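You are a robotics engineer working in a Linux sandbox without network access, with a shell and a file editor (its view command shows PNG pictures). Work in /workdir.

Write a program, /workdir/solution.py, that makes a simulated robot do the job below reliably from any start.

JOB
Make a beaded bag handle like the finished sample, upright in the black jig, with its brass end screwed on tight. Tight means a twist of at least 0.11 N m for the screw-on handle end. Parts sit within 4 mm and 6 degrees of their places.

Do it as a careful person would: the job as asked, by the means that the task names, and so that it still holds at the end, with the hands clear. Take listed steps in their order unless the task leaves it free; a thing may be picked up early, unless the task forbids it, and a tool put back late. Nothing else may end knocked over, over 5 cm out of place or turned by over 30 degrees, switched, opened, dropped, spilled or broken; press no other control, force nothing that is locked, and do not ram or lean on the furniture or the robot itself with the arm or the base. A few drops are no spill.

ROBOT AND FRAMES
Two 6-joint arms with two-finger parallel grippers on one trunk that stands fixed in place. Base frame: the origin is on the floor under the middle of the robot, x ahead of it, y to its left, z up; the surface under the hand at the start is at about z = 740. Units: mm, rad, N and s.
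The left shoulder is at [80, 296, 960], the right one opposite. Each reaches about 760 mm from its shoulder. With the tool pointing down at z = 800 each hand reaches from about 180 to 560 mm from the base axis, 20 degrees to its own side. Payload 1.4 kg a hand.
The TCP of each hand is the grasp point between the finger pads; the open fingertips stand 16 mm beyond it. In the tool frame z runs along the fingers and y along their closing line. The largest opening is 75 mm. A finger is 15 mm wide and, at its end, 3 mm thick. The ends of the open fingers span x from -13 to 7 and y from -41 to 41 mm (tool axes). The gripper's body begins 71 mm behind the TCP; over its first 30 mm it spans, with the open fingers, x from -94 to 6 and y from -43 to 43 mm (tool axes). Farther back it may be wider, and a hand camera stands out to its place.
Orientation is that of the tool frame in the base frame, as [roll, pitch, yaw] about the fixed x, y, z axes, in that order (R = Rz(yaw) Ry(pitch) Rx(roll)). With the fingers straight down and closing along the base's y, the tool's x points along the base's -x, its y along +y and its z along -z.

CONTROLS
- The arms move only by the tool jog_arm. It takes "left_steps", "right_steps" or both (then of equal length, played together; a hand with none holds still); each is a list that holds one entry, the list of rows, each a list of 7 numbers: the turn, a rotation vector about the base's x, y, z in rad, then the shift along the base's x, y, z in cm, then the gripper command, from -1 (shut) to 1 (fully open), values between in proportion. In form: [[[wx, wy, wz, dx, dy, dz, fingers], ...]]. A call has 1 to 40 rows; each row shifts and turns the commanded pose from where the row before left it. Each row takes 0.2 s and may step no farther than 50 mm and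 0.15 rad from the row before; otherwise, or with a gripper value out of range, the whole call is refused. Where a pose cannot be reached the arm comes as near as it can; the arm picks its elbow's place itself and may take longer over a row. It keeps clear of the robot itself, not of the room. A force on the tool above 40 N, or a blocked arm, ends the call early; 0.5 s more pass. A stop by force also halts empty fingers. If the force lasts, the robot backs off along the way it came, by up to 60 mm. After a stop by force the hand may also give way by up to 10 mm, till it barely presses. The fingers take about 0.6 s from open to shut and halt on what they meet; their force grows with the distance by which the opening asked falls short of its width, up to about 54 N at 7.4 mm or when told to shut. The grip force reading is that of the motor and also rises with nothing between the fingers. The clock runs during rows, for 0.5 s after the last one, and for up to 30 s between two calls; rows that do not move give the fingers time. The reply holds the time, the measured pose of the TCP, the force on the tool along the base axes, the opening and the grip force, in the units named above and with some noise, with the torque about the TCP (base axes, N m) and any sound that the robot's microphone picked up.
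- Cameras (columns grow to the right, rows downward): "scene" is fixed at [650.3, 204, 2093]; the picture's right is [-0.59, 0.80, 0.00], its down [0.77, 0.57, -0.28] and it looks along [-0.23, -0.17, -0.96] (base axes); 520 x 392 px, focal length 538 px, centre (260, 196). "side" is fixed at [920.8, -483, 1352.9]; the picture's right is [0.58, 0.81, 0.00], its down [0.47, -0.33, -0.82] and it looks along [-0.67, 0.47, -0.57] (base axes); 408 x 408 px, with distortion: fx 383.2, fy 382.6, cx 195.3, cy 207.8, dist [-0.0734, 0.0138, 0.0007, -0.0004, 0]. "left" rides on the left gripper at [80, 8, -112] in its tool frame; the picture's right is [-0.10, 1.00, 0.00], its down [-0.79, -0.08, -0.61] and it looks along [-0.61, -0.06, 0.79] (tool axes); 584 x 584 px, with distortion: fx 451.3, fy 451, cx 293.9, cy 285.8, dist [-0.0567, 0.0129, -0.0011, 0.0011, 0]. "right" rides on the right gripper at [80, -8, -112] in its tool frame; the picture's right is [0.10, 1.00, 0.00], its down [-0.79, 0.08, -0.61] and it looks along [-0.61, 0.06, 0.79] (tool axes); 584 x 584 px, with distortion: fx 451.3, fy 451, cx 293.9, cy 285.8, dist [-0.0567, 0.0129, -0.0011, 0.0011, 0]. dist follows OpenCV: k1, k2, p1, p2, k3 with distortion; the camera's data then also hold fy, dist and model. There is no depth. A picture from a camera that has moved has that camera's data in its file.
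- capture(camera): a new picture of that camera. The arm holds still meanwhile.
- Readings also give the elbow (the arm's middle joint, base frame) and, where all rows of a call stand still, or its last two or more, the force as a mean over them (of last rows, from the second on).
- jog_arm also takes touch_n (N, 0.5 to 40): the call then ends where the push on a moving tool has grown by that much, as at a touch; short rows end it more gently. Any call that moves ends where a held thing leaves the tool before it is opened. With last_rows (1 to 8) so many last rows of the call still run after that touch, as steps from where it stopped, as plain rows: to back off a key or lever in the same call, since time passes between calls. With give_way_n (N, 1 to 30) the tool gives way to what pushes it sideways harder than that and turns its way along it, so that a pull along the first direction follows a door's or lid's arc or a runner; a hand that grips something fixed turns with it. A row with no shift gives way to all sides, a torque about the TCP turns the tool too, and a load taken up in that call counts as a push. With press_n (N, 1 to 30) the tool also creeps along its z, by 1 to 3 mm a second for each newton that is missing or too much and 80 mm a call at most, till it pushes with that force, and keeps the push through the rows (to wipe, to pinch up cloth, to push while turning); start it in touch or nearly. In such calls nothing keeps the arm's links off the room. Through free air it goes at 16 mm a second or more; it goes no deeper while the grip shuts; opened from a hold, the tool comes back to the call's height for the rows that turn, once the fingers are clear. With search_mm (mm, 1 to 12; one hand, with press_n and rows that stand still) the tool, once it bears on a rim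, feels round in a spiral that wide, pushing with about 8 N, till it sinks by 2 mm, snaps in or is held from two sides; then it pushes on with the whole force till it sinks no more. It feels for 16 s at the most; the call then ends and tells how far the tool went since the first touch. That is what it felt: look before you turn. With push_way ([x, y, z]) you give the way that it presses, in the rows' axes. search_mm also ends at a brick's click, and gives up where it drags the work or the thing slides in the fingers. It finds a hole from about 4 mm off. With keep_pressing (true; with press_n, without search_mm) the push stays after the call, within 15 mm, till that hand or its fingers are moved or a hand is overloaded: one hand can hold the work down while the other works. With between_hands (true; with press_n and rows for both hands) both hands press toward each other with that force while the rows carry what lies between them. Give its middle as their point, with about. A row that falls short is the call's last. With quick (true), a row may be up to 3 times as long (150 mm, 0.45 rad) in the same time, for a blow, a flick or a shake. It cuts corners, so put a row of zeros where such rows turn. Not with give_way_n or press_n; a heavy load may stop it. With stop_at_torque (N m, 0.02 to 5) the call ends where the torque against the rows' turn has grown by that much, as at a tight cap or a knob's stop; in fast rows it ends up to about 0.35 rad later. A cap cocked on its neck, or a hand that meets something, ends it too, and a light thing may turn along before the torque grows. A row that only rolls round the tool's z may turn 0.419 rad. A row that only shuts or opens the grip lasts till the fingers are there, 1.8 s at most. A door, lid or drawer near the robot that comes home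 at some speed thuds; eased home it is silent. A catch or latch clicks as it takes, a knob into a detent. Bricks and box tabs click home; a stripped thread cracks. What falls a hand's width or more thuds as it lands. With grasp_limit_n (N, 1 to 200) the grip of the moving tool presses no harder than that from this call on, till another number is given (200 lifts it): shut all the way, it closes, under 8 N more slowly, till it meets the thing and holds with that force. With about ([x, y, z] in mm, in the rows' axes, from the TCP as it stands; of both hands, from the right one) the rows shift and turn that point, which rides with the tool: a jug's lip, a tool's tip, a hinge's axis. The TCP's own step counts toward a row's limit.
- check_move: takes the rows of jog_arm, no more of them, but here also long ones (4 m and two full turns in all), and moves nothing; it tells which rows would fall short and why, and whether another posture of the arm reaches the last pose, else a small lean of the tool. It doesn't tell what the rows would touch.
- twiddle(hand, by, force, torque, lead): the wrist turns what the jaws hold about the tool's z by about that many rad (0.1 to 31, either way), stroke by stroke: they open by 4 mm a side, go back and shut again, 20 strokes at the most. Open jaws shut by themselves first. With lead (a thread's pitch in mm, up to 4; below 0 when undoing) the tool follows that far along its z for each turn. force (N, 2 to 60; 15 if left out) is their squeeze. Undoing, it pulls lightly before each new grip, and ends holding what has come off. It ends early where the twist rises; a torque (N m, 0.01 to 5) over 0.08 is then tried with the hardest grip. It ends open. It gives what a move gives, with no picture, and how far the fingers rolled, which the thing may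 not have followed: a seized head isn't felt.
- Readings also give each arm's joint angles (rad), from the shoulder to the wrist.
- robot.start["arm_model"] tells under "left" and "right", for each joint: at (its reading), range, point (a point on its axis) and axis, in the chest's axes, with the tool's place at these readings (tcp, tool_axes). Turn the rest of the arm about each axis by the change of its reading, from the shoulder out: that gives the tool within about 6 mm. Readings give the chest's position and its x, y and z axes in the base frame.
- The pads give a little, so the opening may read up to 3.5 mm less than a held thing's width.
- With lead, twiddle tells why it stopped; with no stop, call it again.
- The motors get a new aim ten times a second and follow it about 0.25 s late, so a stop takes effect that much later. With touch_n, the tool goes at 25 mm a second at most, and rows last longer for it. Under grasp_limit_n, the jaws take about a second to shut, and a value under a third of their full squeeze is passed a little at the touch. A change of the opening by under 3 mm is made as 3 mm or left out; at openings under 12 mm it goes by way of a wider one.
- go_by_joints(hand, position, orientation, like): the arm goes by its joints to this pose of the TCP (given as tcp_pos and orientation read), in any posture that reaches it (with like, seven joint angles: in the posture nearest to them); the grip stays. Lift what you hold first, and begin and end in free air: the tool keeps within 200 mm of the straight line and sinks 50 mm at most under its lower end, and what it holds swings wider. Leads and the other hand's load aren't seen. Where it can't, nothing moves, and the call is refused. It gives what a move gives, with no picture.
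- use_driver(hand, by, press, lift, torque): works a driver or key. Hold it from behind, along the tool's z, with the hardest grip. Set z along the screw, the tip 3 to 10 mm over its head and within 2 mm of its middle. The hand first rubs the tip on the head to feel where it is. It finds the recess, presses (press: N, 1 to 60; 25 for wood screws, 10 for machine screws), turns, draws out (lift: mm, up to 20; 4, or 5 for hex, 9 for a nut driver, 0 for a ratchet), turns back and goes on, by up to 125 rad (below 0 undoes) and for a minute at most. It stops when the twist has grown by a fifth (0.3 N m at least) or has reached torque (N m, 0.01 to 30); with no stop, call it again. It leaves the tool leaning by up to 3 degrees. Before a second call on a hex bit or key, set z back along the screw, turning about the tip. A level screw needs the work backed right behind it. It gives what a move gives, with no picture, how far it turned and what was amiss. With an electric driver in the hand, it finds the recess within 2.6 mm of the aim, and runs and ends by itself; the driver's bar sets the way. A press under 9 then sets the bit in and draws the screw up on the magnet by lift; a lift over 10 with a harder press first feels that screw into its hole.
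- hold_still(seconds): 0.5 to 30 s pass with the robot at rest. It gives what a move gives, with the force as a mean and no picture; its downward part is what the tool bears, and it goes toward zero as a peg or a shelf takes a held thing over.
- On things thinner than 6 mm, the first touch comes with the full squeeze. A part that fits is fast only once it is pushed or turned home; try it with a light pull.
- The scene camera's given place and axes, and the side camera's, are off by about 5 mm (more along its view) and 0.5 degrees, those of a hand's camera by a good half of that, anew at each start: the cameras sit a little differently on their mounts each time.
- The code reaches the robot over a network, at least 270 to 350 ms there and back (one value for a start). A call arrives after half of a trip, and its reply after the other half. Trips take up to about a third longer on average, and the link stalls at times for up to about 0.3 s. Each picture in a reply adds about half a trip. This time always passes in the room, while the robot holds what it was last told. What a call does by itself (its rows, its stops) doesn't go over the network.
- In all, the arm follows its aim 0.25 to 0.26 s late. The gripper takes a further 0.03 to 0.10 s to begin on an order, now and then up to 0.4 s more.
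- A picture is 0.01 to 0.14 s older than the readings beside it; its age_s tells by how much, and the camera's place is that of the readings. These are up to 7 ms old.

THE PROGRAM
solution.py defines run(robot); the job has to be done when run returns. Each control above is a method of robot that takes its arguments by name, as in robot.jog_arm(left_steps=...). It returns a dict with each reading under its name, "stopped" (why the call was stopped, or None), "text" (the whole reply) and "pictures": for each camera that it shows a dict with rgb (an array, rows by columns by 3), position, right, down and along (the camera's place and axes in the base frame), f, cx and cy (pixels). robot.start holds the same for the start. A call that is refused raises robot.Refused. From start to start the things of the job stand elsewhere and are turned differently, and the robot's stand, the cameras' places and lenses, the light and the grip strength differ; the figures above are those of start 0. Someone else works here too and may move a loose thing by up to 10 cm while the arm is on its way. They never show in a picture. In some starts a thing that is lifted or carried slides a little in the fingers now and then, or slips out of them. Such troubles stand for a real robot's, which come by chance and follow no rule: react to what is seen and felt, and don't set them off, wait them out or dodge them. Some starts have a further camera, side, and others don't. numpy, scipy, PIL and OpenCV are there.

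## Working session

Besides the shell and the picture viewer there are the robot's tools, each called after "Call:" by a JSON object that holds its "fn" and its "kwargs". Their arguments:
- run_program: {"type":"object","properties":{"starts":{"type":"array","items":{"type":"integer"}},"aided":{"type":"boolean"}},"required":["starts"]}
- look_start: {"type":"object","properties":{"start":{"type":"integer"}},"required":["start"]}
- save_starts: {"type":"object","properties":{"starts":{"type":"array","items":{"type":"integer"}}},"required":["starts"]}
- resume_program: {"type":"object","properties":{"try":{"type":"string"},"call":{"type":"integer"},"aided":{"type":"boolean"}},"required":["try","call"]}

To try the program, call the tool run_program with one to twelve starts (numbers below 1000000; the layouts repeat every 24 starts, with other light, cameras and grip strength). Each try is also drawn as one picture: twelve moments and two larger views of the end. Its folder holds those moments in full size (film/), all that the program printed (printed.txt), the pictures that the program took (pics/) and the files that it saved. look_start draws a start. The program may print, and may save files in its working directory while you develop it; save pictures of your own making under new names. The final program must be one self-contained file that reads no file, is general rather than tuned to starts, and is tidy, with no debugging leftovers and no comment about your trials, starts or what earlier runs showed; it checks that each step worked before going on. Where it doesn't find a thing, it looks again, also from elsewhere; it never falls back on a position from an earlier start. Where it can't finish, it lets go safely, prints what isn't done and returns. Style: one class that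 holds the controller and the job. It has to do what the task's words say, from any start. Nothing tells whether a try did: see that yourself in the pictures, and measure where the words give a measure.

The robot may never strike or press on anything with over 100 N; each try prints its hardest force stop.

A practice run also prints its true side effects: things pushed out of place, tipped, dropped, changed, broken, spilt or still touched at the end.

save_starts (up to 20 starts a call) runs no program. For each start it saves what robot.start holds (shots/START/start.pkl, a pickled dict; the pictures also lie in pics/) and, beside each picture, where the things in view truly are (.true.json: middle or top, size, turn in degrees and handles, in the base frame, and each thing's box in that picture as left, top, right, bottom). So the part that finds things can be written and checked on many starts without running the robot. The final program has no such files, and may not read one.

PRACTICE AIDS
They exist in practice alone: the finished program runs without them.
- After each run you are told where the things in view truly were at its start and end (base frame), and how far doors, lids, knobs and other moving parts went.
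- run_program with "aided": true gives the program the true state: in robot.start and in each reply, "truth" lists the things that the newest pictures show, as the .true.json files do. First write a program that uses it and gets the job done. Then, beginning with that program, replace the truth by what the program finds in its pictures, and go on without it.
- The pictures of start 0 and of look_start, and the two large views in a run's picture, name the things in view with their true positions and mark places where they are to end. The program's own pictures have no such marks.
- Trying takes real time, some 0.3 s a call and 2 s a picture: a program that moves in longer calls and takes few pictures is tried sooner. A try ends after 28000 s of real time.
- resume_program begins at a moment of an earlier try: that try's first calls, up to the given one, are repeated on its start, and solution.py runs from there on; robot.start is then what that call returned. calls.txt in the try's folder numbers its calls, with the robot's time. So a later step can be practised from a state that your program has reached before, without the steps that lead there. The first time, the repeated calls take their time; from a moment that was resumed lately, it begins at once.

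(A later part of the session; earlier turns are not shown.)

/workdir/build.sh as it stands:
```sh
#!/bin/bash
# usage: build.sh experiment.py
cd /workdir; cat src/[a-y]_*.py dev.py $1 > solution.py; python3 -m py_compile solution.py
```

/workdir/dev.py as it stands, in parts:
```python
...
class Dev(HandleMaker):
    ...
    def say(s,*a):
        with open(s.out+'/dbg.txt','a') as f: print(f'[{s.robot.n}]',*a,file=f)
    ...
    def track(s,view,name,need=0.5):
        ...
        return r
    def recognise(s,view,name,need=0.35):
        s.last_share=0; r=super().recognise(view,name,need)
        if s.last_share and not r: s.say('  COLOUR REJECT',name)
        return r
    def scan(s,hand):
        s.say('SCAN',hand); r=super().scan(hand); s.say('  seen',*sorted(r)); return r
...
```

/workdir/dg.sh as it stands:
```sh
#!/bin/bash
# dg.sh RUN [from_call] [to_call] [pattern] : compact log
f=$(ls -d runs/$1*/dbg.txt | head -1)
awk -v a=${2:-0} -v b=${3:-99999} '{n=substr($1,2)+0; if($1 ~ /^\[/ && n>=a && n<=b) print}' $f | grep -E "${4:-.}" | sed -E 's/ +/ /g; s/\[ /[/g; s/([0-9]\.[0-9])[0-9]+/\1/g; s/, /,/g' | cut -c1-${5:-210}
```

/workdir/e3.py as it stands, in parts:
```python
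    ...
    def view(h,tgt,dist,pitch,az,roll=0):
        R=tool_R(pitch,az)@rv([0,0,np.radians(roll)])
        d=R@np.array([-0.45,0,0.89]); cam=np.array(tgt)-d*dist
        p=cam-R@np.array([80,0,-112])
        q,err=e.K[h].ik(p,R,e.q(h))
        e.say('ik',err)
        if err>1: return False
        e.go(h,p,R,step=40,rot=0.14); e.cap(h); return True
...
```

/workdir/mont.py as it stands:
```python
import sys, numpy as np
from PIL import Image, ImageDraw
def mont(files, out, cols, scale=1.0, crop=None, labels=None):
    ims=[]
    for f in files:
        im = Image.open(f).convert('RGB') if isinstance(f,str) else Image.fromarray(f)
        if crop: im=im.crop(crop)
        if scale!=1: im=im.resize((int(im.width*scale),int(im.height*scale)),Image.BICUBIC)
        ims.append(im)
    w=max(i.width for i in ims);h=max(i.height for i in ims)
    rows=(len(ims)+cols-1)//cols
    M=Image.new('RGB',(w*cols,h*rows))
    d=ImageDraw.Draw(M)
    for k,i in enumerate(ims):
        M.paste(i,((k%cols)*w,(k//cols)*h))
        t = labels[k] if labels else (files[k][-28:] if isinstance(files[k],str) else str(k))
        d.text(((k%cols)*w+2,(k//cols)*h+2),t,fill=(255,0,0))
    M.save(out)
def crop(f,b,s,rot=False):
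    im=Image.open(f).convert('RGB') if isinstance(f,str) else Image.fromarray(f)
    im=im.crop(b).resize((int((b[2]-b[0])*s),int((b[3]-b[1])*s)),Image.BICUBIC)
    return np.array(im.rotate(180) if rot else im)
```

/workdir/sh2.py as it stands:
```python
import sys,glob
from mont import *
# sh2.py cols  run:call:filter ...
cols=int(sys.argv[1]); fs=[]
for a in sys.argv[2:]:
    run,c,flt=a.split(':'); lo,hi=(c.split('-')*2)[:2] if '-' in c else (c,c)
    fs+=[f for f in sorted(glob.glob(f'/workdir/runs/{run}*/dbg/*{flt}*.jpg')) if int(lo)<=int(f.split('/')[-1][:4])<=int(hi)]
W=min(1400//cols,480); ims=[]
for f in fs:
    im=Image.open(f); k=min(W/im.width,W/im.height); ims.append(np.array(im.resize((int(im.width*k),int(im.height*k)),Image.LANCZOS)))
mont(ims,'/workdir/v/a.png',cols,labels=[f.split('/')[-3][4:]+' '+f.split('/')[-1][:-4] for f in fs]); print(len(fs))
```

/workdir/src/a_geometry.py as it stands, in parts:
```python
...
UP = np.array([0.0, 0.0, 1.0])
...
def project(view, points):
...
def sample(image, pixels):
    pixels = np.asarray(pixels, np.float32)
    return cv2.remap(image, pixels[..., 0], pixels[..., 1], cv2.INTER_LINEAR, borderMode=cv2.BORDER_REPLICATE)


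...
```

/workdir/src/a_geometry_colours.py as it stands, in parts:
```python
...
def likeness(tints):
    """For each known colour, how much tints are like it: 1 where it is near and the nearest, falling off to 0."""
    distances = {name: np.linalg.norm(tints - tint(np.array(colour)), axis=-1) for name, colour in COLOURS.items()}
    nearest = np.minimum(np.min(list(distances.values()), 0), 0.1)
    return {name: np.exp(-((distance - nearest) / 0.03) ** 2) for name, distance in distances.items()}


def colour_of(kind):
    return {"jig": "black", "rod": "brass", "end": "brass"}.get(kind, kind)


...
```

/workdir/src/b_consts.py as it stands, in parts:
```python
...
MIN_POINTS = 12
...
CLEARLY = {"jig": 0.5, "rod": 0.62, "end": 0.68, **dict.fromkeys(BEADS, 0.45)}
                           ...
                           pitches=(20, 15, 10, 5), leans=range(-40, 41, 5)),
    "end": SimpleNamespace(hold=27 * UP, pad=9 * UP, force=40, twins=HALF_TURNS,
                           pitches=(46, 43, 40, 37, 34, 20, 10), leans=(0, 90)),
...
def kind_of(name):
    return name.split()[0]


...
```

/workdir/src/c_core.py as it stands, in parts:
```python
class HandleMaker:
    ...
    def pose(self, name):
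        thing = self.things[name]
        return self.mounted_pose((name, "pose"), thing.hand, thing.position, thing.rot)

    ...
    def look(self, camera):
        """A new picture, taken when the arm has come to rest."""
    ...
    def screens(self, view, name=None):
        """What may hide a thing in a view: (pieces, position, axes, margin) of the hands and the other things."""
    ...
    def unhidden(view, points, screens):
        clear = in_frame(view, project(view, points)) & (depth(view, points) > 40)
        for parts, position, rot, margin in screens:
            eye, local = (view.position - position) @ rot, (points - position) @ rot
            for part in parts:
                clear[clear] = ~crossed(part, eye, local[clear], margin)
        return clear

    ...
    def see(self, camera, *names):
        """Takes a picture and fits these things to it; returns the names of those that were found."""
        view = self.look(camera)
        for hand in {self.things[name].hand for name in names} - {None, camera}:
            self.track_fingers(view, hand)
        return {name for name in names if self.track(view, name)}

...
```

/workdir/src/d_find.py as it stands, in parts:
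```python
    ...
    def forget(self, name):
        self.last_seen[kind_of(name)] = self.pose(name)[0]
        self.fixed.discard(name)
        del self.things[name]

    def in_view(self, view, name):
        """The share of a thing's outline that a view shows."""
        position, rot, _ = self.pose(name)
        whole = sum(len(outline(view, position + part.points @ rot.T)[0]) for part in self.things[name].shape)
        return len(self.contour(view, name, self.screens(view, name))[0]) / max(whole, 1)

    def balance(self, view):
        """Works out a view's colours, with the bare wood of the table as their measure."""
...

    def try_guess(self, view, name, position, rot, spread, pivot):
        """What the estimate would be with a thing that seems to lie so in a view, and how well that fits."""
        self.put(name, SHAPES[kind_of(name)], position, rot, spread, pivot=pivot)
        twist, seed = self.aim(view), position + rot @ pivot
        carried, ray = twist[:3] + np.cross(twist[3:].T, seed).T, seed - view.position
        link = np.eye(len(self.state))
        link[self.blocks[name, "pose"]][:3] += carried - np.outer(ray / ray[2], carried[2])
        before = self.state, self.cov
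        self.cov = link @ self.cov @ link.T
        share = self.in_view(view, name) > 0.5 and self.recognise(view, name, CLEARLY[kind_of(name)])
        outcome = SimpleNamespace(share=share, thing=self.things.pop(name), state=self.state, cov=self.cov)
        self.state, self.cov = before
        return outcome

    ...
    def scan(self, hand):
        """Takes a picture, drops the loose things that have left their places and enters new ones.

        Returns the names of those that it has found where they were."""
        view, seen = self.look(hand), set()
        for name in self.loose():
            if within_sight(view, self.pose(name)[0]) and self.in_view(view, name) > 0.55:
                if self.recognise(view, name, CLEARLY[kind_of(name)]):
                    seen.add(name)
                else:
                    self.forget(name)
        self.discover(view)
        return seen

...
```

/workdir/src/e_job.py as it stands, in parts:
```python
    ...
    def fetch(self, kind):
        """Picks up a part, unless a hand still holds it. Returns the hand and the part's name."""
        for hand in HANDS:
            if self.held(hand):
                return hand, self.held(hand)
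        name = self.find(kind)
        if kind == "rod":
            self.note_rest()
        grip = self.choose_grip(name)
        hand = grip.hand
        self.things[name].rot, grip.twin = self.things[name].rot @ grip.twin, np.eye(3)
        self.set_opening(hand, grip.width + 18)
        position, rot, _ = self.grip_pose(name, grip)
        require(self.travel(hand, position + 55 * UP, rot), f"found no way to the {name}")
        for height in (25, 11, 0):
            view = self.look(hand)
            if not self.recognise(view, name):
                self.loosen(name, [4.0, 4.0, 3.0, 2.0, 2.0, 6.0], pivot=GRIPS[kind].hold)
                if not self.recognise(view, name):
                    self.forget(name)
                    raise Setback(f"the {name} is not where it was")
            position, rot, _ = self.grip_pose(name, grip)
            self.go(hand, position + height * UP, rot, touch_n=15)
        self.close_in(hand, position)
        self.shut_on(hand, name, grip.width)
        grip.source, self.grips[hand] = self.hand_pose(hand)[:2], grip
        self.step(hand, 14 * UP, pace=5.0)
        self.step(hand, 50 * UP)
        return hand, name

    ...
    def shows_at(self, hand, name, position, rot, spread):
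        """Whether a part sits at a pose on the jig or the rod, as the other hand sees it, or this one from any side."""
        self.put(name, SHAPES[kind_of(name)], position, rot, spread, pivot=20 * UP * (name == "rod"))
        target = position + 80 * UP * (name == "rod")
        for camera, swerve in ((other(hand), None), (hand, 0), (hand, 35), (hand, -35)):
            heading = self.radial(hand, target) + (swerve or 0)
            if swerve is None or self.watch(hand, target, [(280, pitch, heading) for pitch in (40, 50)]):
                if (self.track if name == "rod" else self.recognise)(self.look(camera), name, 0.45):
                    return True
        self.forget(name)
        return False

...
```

```bash
cd /workdir && ./dg.sh 030_start100 148 158 '.' 150; ./dg.sh 030_start103 150 156 '.' 130; python3 sh2.py 5 030_start100:150-157:white 030_start103:154:yellow 030_start47:222:yellow 030_start29:183:yellow 030_start29:190:white
```

```text
[148] jog left n=3 [0. 0. 0.] -> [501.0 28.7 910.1] pitch 48.7 head -31.4 F [0.9,0.0,0.0] T [0.0,0.0,-0.0] w 74.9 0.1 
[149] jog left n=23 [-21.4 99.8 -26.5] -> [485.2 128.7 881.1] pitch 82.4 head 9.0 F [-5.3,1.9,-1.1] T [0.0,-0.0,-0.0] w 74.9 0.0 
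[149] SCAN left
[150] track left pink bead 1 0.8 (0.8 n=156) px [0.6 0.1 ] pos [458.1 126.1 759.7] d [-0.0 0.0 0.0] z [-0.1 0.2] yaw -0.0
[150] track left white bead 1 0.7 (0.7 n=122) px [-0.0 -0.1] pos [575.6 150.4 759.8] d [-0.0 -0.0 -0.0] z [-0.3 -0.0] yaw -0.0
[150] track left orange bead 1 0.7 (0.7 n=138) px [-0.2 -0.1] pos [553.2 258.1 762.6] d [0.0 -0.0 -0.0] z [0.2 0.0] yaw 0.1
[150] track left yellow bead 1 0.7 (0.7 n=135) px [0.1 -0.1] pos [446.8 180.0 755.0] d [-0.0 0.0 0.0] z [0.2 -0.0] yaw -0.0
[150] track left blue bead 1 0.8 (0.8 n=155) px [0.1 -0.0] pos [494.6 246.0 759.9 ] d [-0.0 0. 0.0] z [-0.1 0.0] yaw 0.1
[150] track left white bead 2 0.7 (0.7 n=121) px [0.2 -0.0] pos [435.7 233.8 760.1] d [-0.0 0. 0.0] z [0.0 -0.0] yaw 0.1
[150] track left white bead 3 0.0 (0.0 n=144) px [0. 0.] pos [496. 186.4 760. ] d [0. 0. 0.] z [0. 0.] yaw 0.0
[150] seen blue bead 1 orange bead 1 pink bead 1 white bead 1 white bead 2 yellow bead 1
[151] jog left n=12 [16.2 74.4 5.3 ] -> [501.7 204.7 884.7] pitch 81.6 head -41.4 F [1.2,-0.1,1.1] T [0.0,-0.0,0.0] w 74.9 0.0 
[151] SCAN left
[152] track left pink bead 1 0.8 (0.8 n=159) px [0.0 0.7] pos [458.1 126.1 759.7] d [0.0 -0.0 0. ] z [-0.1 0.2] yaw 0.0
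[152] track left white bead 1 0.6 (0.6 n=120) px [0.3 0.0] pos [575.8 150.4 759.6] d [0.1 0.0 -0.1] z [-0.2 -0.1] yaw -0.2
[152] track left orange bead 1 0.6 (0.6 n=163) px [0.1 -0.6] pos [553.3 258.1 762.5] d [-0.0 -0.0 0.0] z [0.2 0.0] yaw 0.1
[152] track left yellow bead 1 0.7 (0.7 n=163) px [0.1 -0.0] pos [446.9 180.0 755.0] d [0.0 0.0 -0.0] z [0.3 -0.1 ] yaw -0.0
[152] track left blue bead 1 0.9 (0.9 n=142) px [0.0 -0.0] pos [494.6 246.0 759.9 ] d [0.0 -0. 0.0] z [-0.2 0.1] yaw 0.1
[152] track left white bead 3 0.0 (0.1 n=132) px [0. 0.] pos [510.4 148. 760. ] d [0. 0. 0.] z [0. 0.] yaw 0.0
[152] track left white bead 3 0.0 (0.0 n=148) px [0. 0.] pos [500.8 198.4 760. ] d [0. 0. 0.] z [0. 0.] yaw 0.0
[152] seen blue bead 1 orange bead 1 pink bead 1 white bead 1 yellow bead 1
[152] GRIP white bead 1 left pitch 47 lean 0 cost -61 t 0.1
[153] jog left n=3 [0. 0. 0.] -> [502.4 204.9 886.3] pitch 81.4 head -41.7 F [0.4,-0.7,0.9] T [-0.0,-0.0,-0.0] w 42.1 0.1 
[154] jog left n=10 [71.7 -53.3 -68.0] -> [568.7 155.7 820.8] pitch 47.0 head -19.7 F [0.6,-0.6,-0.7] T [0.0,0.0,-0.0] w 42.1 0.1 
[155] track left white bead 1 0.8 (0.8 n=190) px [-0.0 -1.6] pos [575.4 150.4 760.0] d [-0.1 0.0 0.0] z [0.1 -0.1] yaw -19.9
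[156] jog left n=6 [-2.0 -2.4 -34.7 ] -> [568.9 153.0 792.2] pitch 47.0 head -19.8 F [-4.2,2.4,1.4] T [-0.0,-0.0,-0.0] w 42.1 0.1 {'touch_n': 15} 
[157] track left white bead 1 0.7 (0.7 n=195) px [-0.4 0.2] pos [575.3 150.5 760.1] d [-0.0 0.0 0.0] z [0.2 -0.2] yaw -19.9
[157] COLOUR REJECT white bead 1
[157] track left white bead 1 0.7 (0.7 n=197) px [-0.4 0.1] pos [574.4 150.7 760.5] d [-0.9 0.2 0.4] z [0.4 -0.4 ] yaw -19.8
[157] COLOUR REJECT white bead 1
[157] SETBACK the white bead 1 is not where it was
[158] TRUTH setback handle rod [550,-1,859] t0 y90; small round [551,-1,793] t0 y-102; drum bead [416,291,757] t0 y-78; round bead [568,155,760] t0 y-
[150] jog left n=3 [0. 0. 0.] -> [506.9 24.5 911.2 ] pitch 48.6 head -31.3 F [0.3,0.0,0.2] T [0.0,0.0,-0.0] w 75.0 0.0 
[151] jog left n=12 [-75.2 94.4 -15.9] -> [433.4 117.4 894.9] pitch 90.2 head 4.4 F [-0.4,-0.2,-0.3] T [0.0,0.0,-0.0] w 75.0 0.0 
[151] SCAN left
[152] track left white bead 1 0.6 (0.6 n=125) px [-0.2 -0.0] pos [506.6 131.3 760.3] d [-0.1 -0.1 0.2 ] z [-0.0 0.0] yaw 0.0
[152] track left pink bead 2 0.9 (0.9 n=142) px [-0.4 -0.2 ] pos [386.9 126.8 759.9] d [-0.0 -0.0 0.0] z [-0.1 0.3] yaw 0.1
[152] track left orange bead 1 0.6 (0.6 n=140) px [0.0 -0.3] pos [502.4 241.3 763.0] d [-0.0 -0.0 0.0] z [0.2 -0.0] yaw 0.1
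[152] track left yellow bead 1 0.6 (0.6 n=118) px [0.1 0.1] pos [384.7 181.8 755.1] d [0.0 0.0 0.0] z [0.3 -0.0] yaw 0.1
[152] track left blue bead 1 0.7 (0.7 n=146) px [0.1 0.0] pos [442.5 239.0 760.2] d [0. 0.0 0.0] z [-0.0 -0.0] yaw 0.2
[152] track left white bead 2 0.6 (0.6 n=118) px [0.0 -0.0] pos [382.6 236.7 760.3] d [-0.0 -0.0 0.0] z [0.2 -0.1] yaw -0.1
[152] track left white bead 3 0.0 (0.0 n=143) px [0. 0.] pos [438.4 179.2 760. ] d [0. 0. 0.] z [0. 0.] yaw 0.0
[152] track left white bead 3 0.0 (0.0 n=142) px [0. 0.] pos [440.8 128.8 760. ] d [0. 0. 0.] z [0. 0.] yaw 0.0
[152] seen blue bead 1 orange bead 1 pink bead 2 white bead 1 white bead 2 yellow bead 1
[153] jog left n=12 [14.4 62.0 3.7 ] -> [452.4 179.2 895.5] pitch 89.8 head -46.0 F [1.4,-0.8,0.2] T [0.0,-0.0,-0.0] w 75.0 0.0 
[153] SCAN left
[154] track left white bead 1 0.7 (0.7 n=125) px [0.1 0.3 ] pos [506.6 131.4 760.5] d [-0.0 -0. 0.1] z [-0.1 -0.0] yaw -0.1
[154] track left pink bead 2 0.9 (0.9 n=150) px [-0.1 0.3] pos [386.9 126.8 759.9] d [-0.0 -0. 0.0] z [-0.0 0.3] yaw 0.1
[154] track left orange bead 1 0.6 (0.6 n=161) px [0.2 0.2] pos [502.4 241.3 763.0] d [0.0 0.0 -0.0] z [0.2 -0.0] yaw 0.1
[154] track left yellow bead 1 0.7 (0.7 n=134) px [-0.0 0.0] pos [384.7 181.8 755.2] d [-0.0 -0.0 0.0] z [0.3 0. ] yaw 0.1
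[154] COLOUR REJECT yellow bead 1
[154] track left blue bead 1 0.9 (0.9 n=97) px [0.0 -0. ] pos [442.5 239.0 760.2] d [0. 0.0 -0.0] z [-0.0 -0.0] yaw 0.1
[154] track left white bead 3 0.0 (0.1 n=138) px [0. 0.] pos [383.2 184. 760. ] d [0. 0. 0.] z [0. 0.] yaw 0.0
[154] track left white bead 3 0.0 (0.0 n=136) px [0. 0.] pos [443.2 138.4 760. ] d [0. 0. 0.] z [0. 0.] yaw 0.0
[154] track left white bead 3 0.0 (0.0 n=149) px [0. 0.] pos [440.8 188.8 760. ] d [0. 0. 0.] z [0. 0.] yaw 0.0
[154] seen blue bead 1 orange bead 1 pink bead 2 white bead 1
[154] GRIP white bead 1 left pitch 49 lean 0 cost -62 t 0.1
[155] jog left n=3 [0. 0. 0.] -> [452.4 179.6 897.8] pitch 89.7 head -46.0 F [1.2,0.4,0.4] T [-0.0,0.0,0.0] w 42.1 0.0 
[156] jog left n=12 [53.0 -49.1 -78.7] -> [501.1 134.7 821.6 ] pitch 49.1 head -19.7 F [1.1,-0.6,-0.9] T [0.0,0.0,-0.0] w 42.1 0.1
14
```

View /workdir/v/a.png

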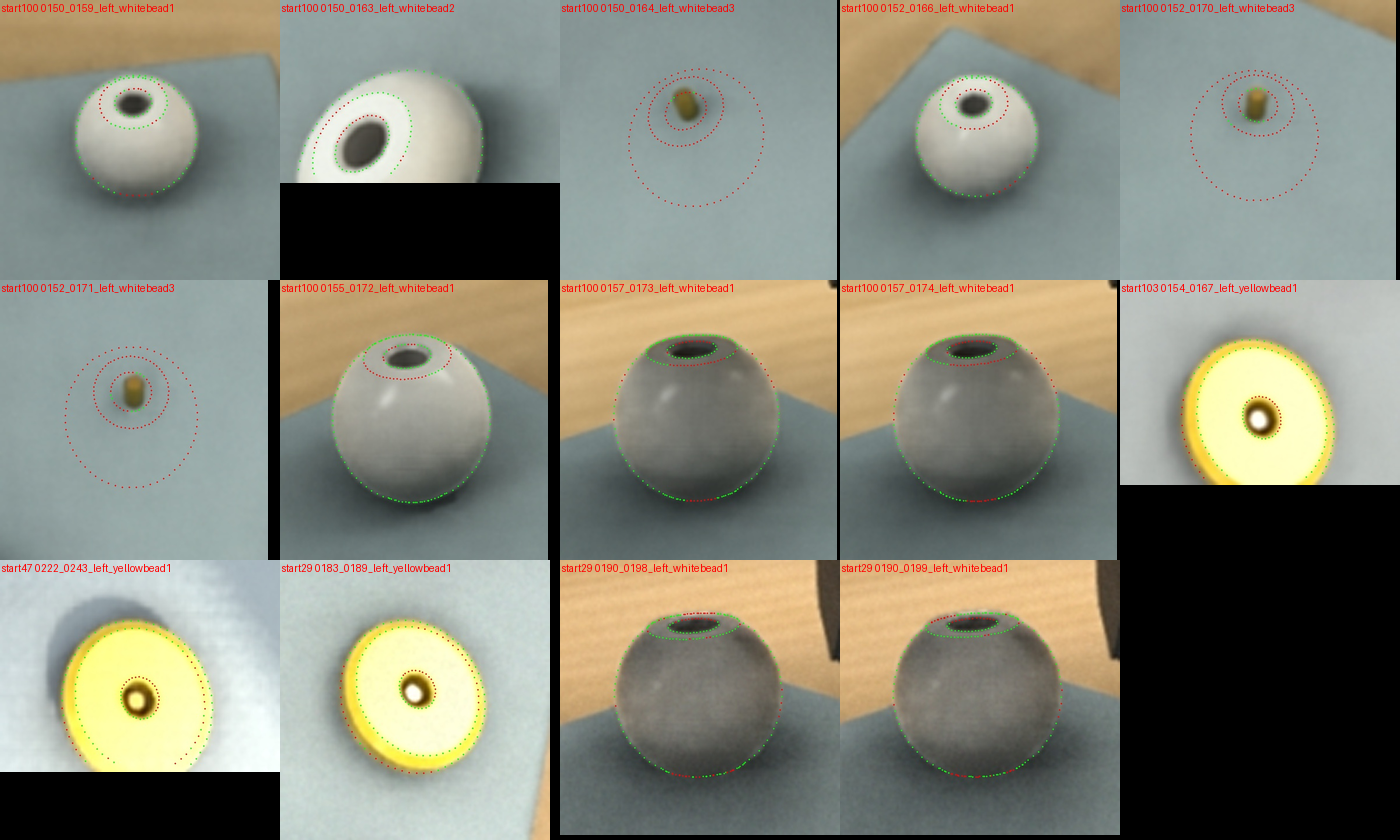

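```bash
cd /workdir && cat t3.py; for r in 101 104 47 73 29; do echo == $r; ./dg.sh 030_start$r 0 9999 'GRIP end|GAUGE end' 150 | sed -n '1p;$p'; ./dg.sh 030_start$r 0 9999 'stop_at_torque' 250 | sed -E 's/.*(head [-0-9.]+).*(T \[[^]]*\]).*\}(.*)/\1 \2 \3/' | sed -n '1,2p;$p' | cut -c1-100; ./dg.sh 030_start$r 0 9999 'stop_at_torque' | wc -l;  python3 t3.py 030_start$r | tail -3 | cut -c1-300; done
```

```text
import pickle,sys,glob,numpy as np
for run in sys.argv[1:]:
  for f in sorted(glob.glob(f'runs/{run}*/log.pkl')):
    L=pickle.load(open(f,'rb')); out=[]; last=None
    for i,(n,k,r) in enumerate(L):
        for t in r.get('truth',[]) if n=='capture' else []:
            if t['name']=='screw-on handle end' and t['centre'][2]>900:
                cur=(t['centre'][2],t['yaw'])
                if cur!=last: out.append('%d:%s/%d'%(i,cur[0],cur[1]))
                last=cur
    print(f,' '.join(out))
== 101
[404] GRIP end right pitch 46 lean 0 cost -62 t 0.0
[428] GAUGE end est [-0.2 0.0 14.3 ] tilt 0 true [0. 0. 13.] tilt 0 in tool [1.1 0.0 -0.0]
head 11.7 T [-0.0,-0.0,0.0]  
head -12.4 T [0.0,0.0,0.0]  
head 7.7 T [-0.0,0.0,0.0]  stopped in row 16 (right hand): the torque grew by the amount asked; the 
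26
runs/030_start101/log.pkl 418:1024.0/-42 421:1001.0/-42 424:993.0/-42 427:979.0/-42 432:979.0/-78 438:979.0/-102 445:979.0/168 452:979.0/78 458:979.0/-12 465:979.0/-102 471:978.0/168 477:978.0/79 483:978.0/-12 490:978.0/-102 496:978.0/168 503:977.0/78 510:977.0/-12 517:977.0/-101 523:977.0/168 530:9
== 104
[421] GRIP end right pitch 46 lean 0 cost -53 t 0.1
[456] GAUGE end est [0.6 0.0 14.5] tilt 0 true [-1. 0. 14.] tilt 0 in tool [0.5 -0.0 -0.4]
head 12.5 T [0.0,0.0,0.0]  
head -11.2 T [-0.0,0.0,0.0]  
head 3.4 T [-0.0,0.1,-0.0]  stopped in row 16 (right hand): the torque grew by the amount asked; the
27
runs/030_start104/log.pkl 437:1023.0/-42 440:1007.0/-42 443:989.0/-42 452:988.0/-42 455:980.0/-42 460:979.0/-78 467:979.0/-101 474:979.0/169 481:979.0/80 488:979.0/-12 495:979.0/-101 504:978.0/169 510:978.0/79 516:978.0/-11 523:978.0/-102 529:978.0/168 536:977.0/78 543:977.0/-11 550:977.0/-101 556:9
== 47
[443] GRIP end right pitch 37 lean 0 cost -46 t 0.0
[481] GAUGE end est [-0.3 -0.6 14.0] tilt 1 true [0. -1. 14.] tilt 0 in tool [1.7 0.0 -0.1]
head 11.0 T [-0.0,0.0,0.0]  
head -12.9 T [-0.0,-0.1,0.0]  
head 30.6 T [0.0,-0.0,-0.0]  stopped in row 11 (right hand): the torque grew by the amount asked; th
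26
runs/030_start47/log.pkl 459:1025.0/-42 462:1005.0/-41 465:993.0/-41 468:992.0/-41 471:989.0/-41 474:993.0/-41 477:994.0/-41 480:980.0/-41 485:979.0/-77 493:979.0/-102 500:979.0/167 506:979.0/76 514:979.0/-12 520:979.0/-102 527:978.0/168 534:978.0/77 540:978.0/-12 550:978.0/-102 557:978.0/167 563:97
== 73
[420] GRIP end right pitch 43 lean 90 cost 57 t 0.3
[454] GAUGE end est [1.2 -0.9 13.9] tilt 0 true [0. -1. 14.] tilt 0 in tool [0.9 -0.0 2.1]
head -3.1 T [0.0,0.0,0.0]  
head -13.1 T [-0.0,0.0,0.0]  
head 6.5 T [-0.0,0.0,-0.0]  stopped in row 16 (right hand): the torque grew by the amount asked; the
27
runs/030_start73/log.pkl 435:1019.0/-173 438:1004.0/-173 441:994.0/-173 444:996.0/-173 447:990.0/-173 450:992.0/-173 453:980.0/-173 458:979.0/177 465:979.0/167 472:979.0/78 478:979.0/-12 485:979.0/-103 491:979.0/168 498:978.0/79 504:978.0/-12 511:978.0/-102 518:978.0/168 524:978.0/79 530:977.0/-12 5
== 29
[445] GRIP end right pitch 46 lean 0 cost -62 t 0.0
[472] GAUGE end est [0.5 -0.1 14.4] tilt 1 true [1. 0. 14.] tilt 0 in tool [-1.8 0.0 -1.0]
head 11.0 T [-0.0,0.0,0.0]  
head -12.9 T [0.0,-0.0,0.0]  
head 12.7 T [-0.0,0.1,-0.0]  stopped in row 14 (right hand): the torque grew by the amount asked; th
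26
runs/030_start29/log.pkl 459:1024.0/-42 462:1003.0/-42 465:991.0/-42 468:990.0/-42 471:980.0/-42 476:979.0/-78 483:979.0/-102 490:979.0/168 497:979.0/78 504:979.0/-13 510:979.0/-103 517:978.0/167 524:978.0/77 530:978.0/-13 537:978.0/-100 543:978.0/167 550:977.0/78 556:977.0/-13 563:977.0/-101 570:97
```

```bash
cd /workdir && for r in 101 104 47 73 29; do python3 t3.py 030_start$r | awk '{print $1, $(NF-4), $(NF-3), $(NF-2), $(NF-1), $NF}'; done; ./dg.sh 030_start47 462 486 'GAUGE|jog' 200; ./dg.sh 030_start47 645 660 'jog' 200
```

```text
runs/030_start101/log.pkl 569:975.0/-102 576:975.0/168 582:975.0/78 589:975.0/-12 601:975.0/-90
runs/030_start104/log.pkl 618:975.0/-167 624:975.0/169 631:975.0/77 637:975.0/-11 647:975.0/-86
runs/030_start47/log.pkl 629:975.0/-104 635:975.0/168 641:975.0/79 647:975.0/-12 660:975.0/-69
runs/030_start73/log.pkl 605:975.0/79 611:975.0/-12 617:975.0/-102 624:975.0/168 637:975.0/88
runs/030_start29/log.pkl 619:975.0/-102 625:975.0/167 632:975.0/79 638:975.0/-12 649:975.0/-83
[463] GAUGE end est [-1.0 0.4 40.0] tilt 0 true [-1. 1. 39.] tilt 1 in tool [1.5 0.0 0.3]
[464] jog right n=2 [1.8 -1.8 -12.7] -> [553.6 -8.5 1007.4] pitch 36.7 head 47.2 F [1.9,1.1,-0.1] T [0.0,0.0,0.0] w 23.1 36.4 
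[466] GAUGE end est [-1.0 0.2 27.5] tilt 1 true [-1. 0. 27.] tilt 1 in tool [1.6 0.0 0.0]
[467] jog right n=2 [1.5 -0.1 -6.6] -> [553.9 -8.2 1006.7] pitch 36.8 head 47.2 F [3.9,1.6,0.5] T [-0.0,0.0,0.0] w 23.1 36.2 
[469] GAUGE end est [-0.4 0.5 26.8] tilt 1 true [0. 1. 26.] tilt 1 in tool [1.6 0.0 0.1]
[470] jog right n=2 [-0.5 -1.1 -2.4] -> [552.8 -9.1 1002.4] pitch 37.5 head 47.2 F [-1.4,-0.3,-1.4] T [0.0,0.0,-0.0] w 23.1 35.7 
[472] GAUGE end est [-1.8 -0.2 23.4 ] tilt 1 true [-1. 0. 23.] tilt 1 in tool [1.6 0.0 0.0]
[473] jog right n=2 [2.5 0.5 5.2] -> [555.1 -8.4 1007.2] pitch 37.3 head 47.0 F [2.8,1.6,0.8] T [-0.0,0.0,0.0] w 23.1 35.6 
[475] GAUGE end est [0.5 0.8 27.2] tilt 0 true [1. 1. 27.] tilt 1 in tool [1.5 0.1 0.0]
[476] jog right n=2 [-1.2 -1.1 6.7] -> [554.7 -9.2 1008.0] pitch 37.2 head 47.2 F [1.8,0.8,-0.2] T [0.0,0.0,-0.0] w 23.1 35.6 
[478] GAUGE end est [0.4 0.3 28.4] tilt 1 true [1. 0. 28.] tilt 1 in tool [1.5 0.0 0.1]
[479] jog right n=8 [-0.0 -0.0 -15.7] -> [554.1 -10.1 993.7] pitch 37.1 head 47.1 F [3.1,1.5,2.0] T [-0.0,0.1,-0.0] w 23.1 36.1 {'touch_n': 14} 
[481] GAUGE end est [-0.3 -0.6 14.0] tilt 1 true [0. -1. 14.] tilt 0 in tool [1.7 0.0 -0.1]
[482] jog right n=11 [-1.2 5.1 -8.2] -> [553.5 -7.1 993.5] pitch 37.0 head 11.0 F [-2.4,-1.3,0.3] T [-0.0,0.0,0.0] w 23.1 36.5 {'stop_at_torque': 0.2} 
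[483] jog right n=3 [0. 0. 0.] -> [554.2 -6.1 992.7] pitch 36.7 head 10.7 F [0.4,-1.0,-0.3] T [0.0,0.0,0.0] w 44.2 0.0 
[484] jog right n=2 [-2.4 -2.1 5.8] -> [553.6 -6.9 993.9] pitch 31.8 head 11.9 F [1.2,0.9,0.1] T [-0.0,-0.0,0.0] w 44.2 0.0 
[645] jog right n=3 [0. 0. 0.] -> [553.9 -5.8 986.5] pitch 32.0 head -13.7 F [-0.9,-1.8,0.3] T [0.0,-0.0,0.0] w 44.2 0.2 
[646] jog right n=16 [3.0 -9.7 3.4] -> [557.1 -14.3 987.6] pitch 31.8 head 77.0 F [-1.6,0.2,-0.4] T [0.0,-0.0,0.0] w 44.2 0.0 
[649] jog right n=2 [1.1 -0.2 -0.5] -> [558.5 -14.5 986.4] pitch 31.8 head 77.0 F [-0.4,0.2,-0.4] T [-0.0,-0.0,-0.0] w 44.2 0.0 {'touch_n': 12} 
[650] jog right n=3 [0. 0. 0.] -> [558.6 -14.3 985.6] pitch 31.7 head 77.2 F [-0.9,-0.2,-0.5] T [0.0,0.0,-0.0] w 23.1 35.0 {'grasp_limit_n': 40} 
[651] jog right n=20 [-3.2 9.2 -3.8] -> [552.4 -10.3 985.0] pitch 32.1 head 30.6 F [0.0,0.6,0.4] T [0.0,-0.0,-0.0] w 23.1 34.3 {'stop_at_torque': 0.2} stopped in row 11 (right hand): the torque grew b
[652] jog right n=2 [-0.2 1.2 -3.3] -> [551.7 -9.2 985.0] pitch 32.1 head 27.0 F [0.0,-0.9,0.9] T [-0.0,0.0,0.1] w 23.1 34.8 
[653] jog right n=2 [-0.0 0.4 -0.1] -> [551.0 -8.1 985.0] pitch 32.0 head 23.3 F [-1.3,-1.9,0.5] T [-0.0,0.0,0.2] w 23.1 35.3 
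[654] jog right n=2 [-0.0 0.4 -0.2] -> [550.7 -7.3 985.1] pitch 31.9 head 19.5 F [-0.6,-1.1,-0.1] T [0.0,-0.0,0.2] w 23.1 34.7 
[655] jog right n=3 [0. 0. 0.] -> [551.6 -7.4 984.8] pitch 31.9 head 18.5 F [-0.9,-0.6,-0.4] T [0.0,-0.0,0.0] w 44.2 0.1 
[656] jog right n=7 [-57.9 -20.6 18.8] -> [495.0 -29.0 1000.3] pitch 32.0 head 18.1 F [0.9,1.5,1.1] T [0.0,0.0,0.0] w 44.2 0.0 
[657] jog left n=13 [-101.3 136.2 -8.6 ] -> [329.1 300.7 1001.3] pitch 69.8 head 0.1 F [0.4,0.8,-0.4] T [-0.0,-0.0,0.0] w 74.9 0.1 
[658] jog right n=15 [-160.4 -274.4 -7.1] -> [331.4 -298.1 1000.1] pitch 69.9 head 0.4 F [1.2,0.7,0.7] T [0.0,-0.0,-0.0] w 44.2 0.0 
[659] jog right n=11 [50.4 200.9 -69.0] -> [384.9 -102.1 929.9] pitch 40.2 head 30.0 F [0.2,-0.6,1.1] T [-0.0,-0.0,0.0] w 44.2 0.0 
```

```bash
cd /workdir && cp -r src src_bak_ctx5 && python3 - <<'EOF'
import re
def sub(f,a,b):
    s=open(f).read(); assert s.count(a)==1,(f,a,s.count(a)); open(f,'w').write(s.replace(a,b))
s=open('src/d_find.py').read()
a=s.index('    def recognise('); b=s.index('    def try_guess(')
s=s[:a]+'''    def has_its_colour(self, view, name):
        """Whether a thing, as far as a view shows it, has the colour of its kind."""
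        self.balance(view)
        position, rot, _ = self.pose(name)
        inside = np.concatenate([0.3 * part.centre + 0.7 * part.points[np.linspace(0, len(part.points) - 1, 40, dtype=int)]
                                 for part in self.things[name].shape[:2]]) @ rot.T + position
        inside = inside[self.unhidden(view, inside, self.screens(view, name))]
        if len(inside) < MIN_POINTS:
            return True
        return likeness(sample(view.tints, project(view, inside[None])))[colour_of(kind_of(name))].mean() > 0.15

'''+s[b:]
open('src/d_find.py','w').write(s)
sub('src/d_find.py','''        share = self.in_view(view, name) > 0.5 and self.recognise(view, name, CLEARLY[kind_of(name)])
''','''        share = self.in_view(view, name) > 0.5 and self.track(view, name, CLEARLY[kind_of(name)])
        share = share and share * self.has_its_colour(view, name)
''')
sub('src/d_find.py','''                if self.recognise(view, name, CLEARLY[kind_of(name)]):
                    seen.add(name)
                else:
                    self.forget(name)
''','''                if not self.track(view, name, CLEARLY[kind_of(name)]):
                    self.forget(name)
                elif self.has_its_colour(view, name):
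                    seen.add(name)
''')
sub('src/e_job.py','''            if not self.recognise(view, name):
''','''            if not self.track(view, name, 0.4):
''')
sub('src/e_job.py','''                if not self.recognise(view, name):
''','''                if not self.track(view, name, 0.4):
''')
sub('src/e_job.py','''                if (self.track if name == "rod" else self.recognise)(self.look(camera), name, 0.45):
                    return True
''','''                view = self.look(camera)
                if self.track(view, name, 0.45) and (name == "rod" or self.has_its_colour(view, name)):
                    return True
''')
sub('src/b_consts.py','hold=27 * UP, pad=9 * UP','hold=29 * UP, pad=9 * UP')
s=open('dev.py').read()
a=s.index('    def recognise('); b=s.index('    def scan(')
s=s[:a]+'''    def has_its_colour(s,view,name):
        r=super().has_its_colour(view,name)
        if not r: s.say('  COLOUR REJECT',name)
        return r
'''+s[b:]
open('dev.py','w').write(s)
EOF
./build.sh x13.py; df -h /workdir | tail -1
```

```text
/dev/vda        252G   12G   70G  15% /
Traceback (most recent call last):
  File "<stdin>", line 32, in <module>
  File "<stdin>", line 3, in sub
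AssertionError: ('src/e_job.py', '            if not self.recognise(view, name):\n', 2)
```

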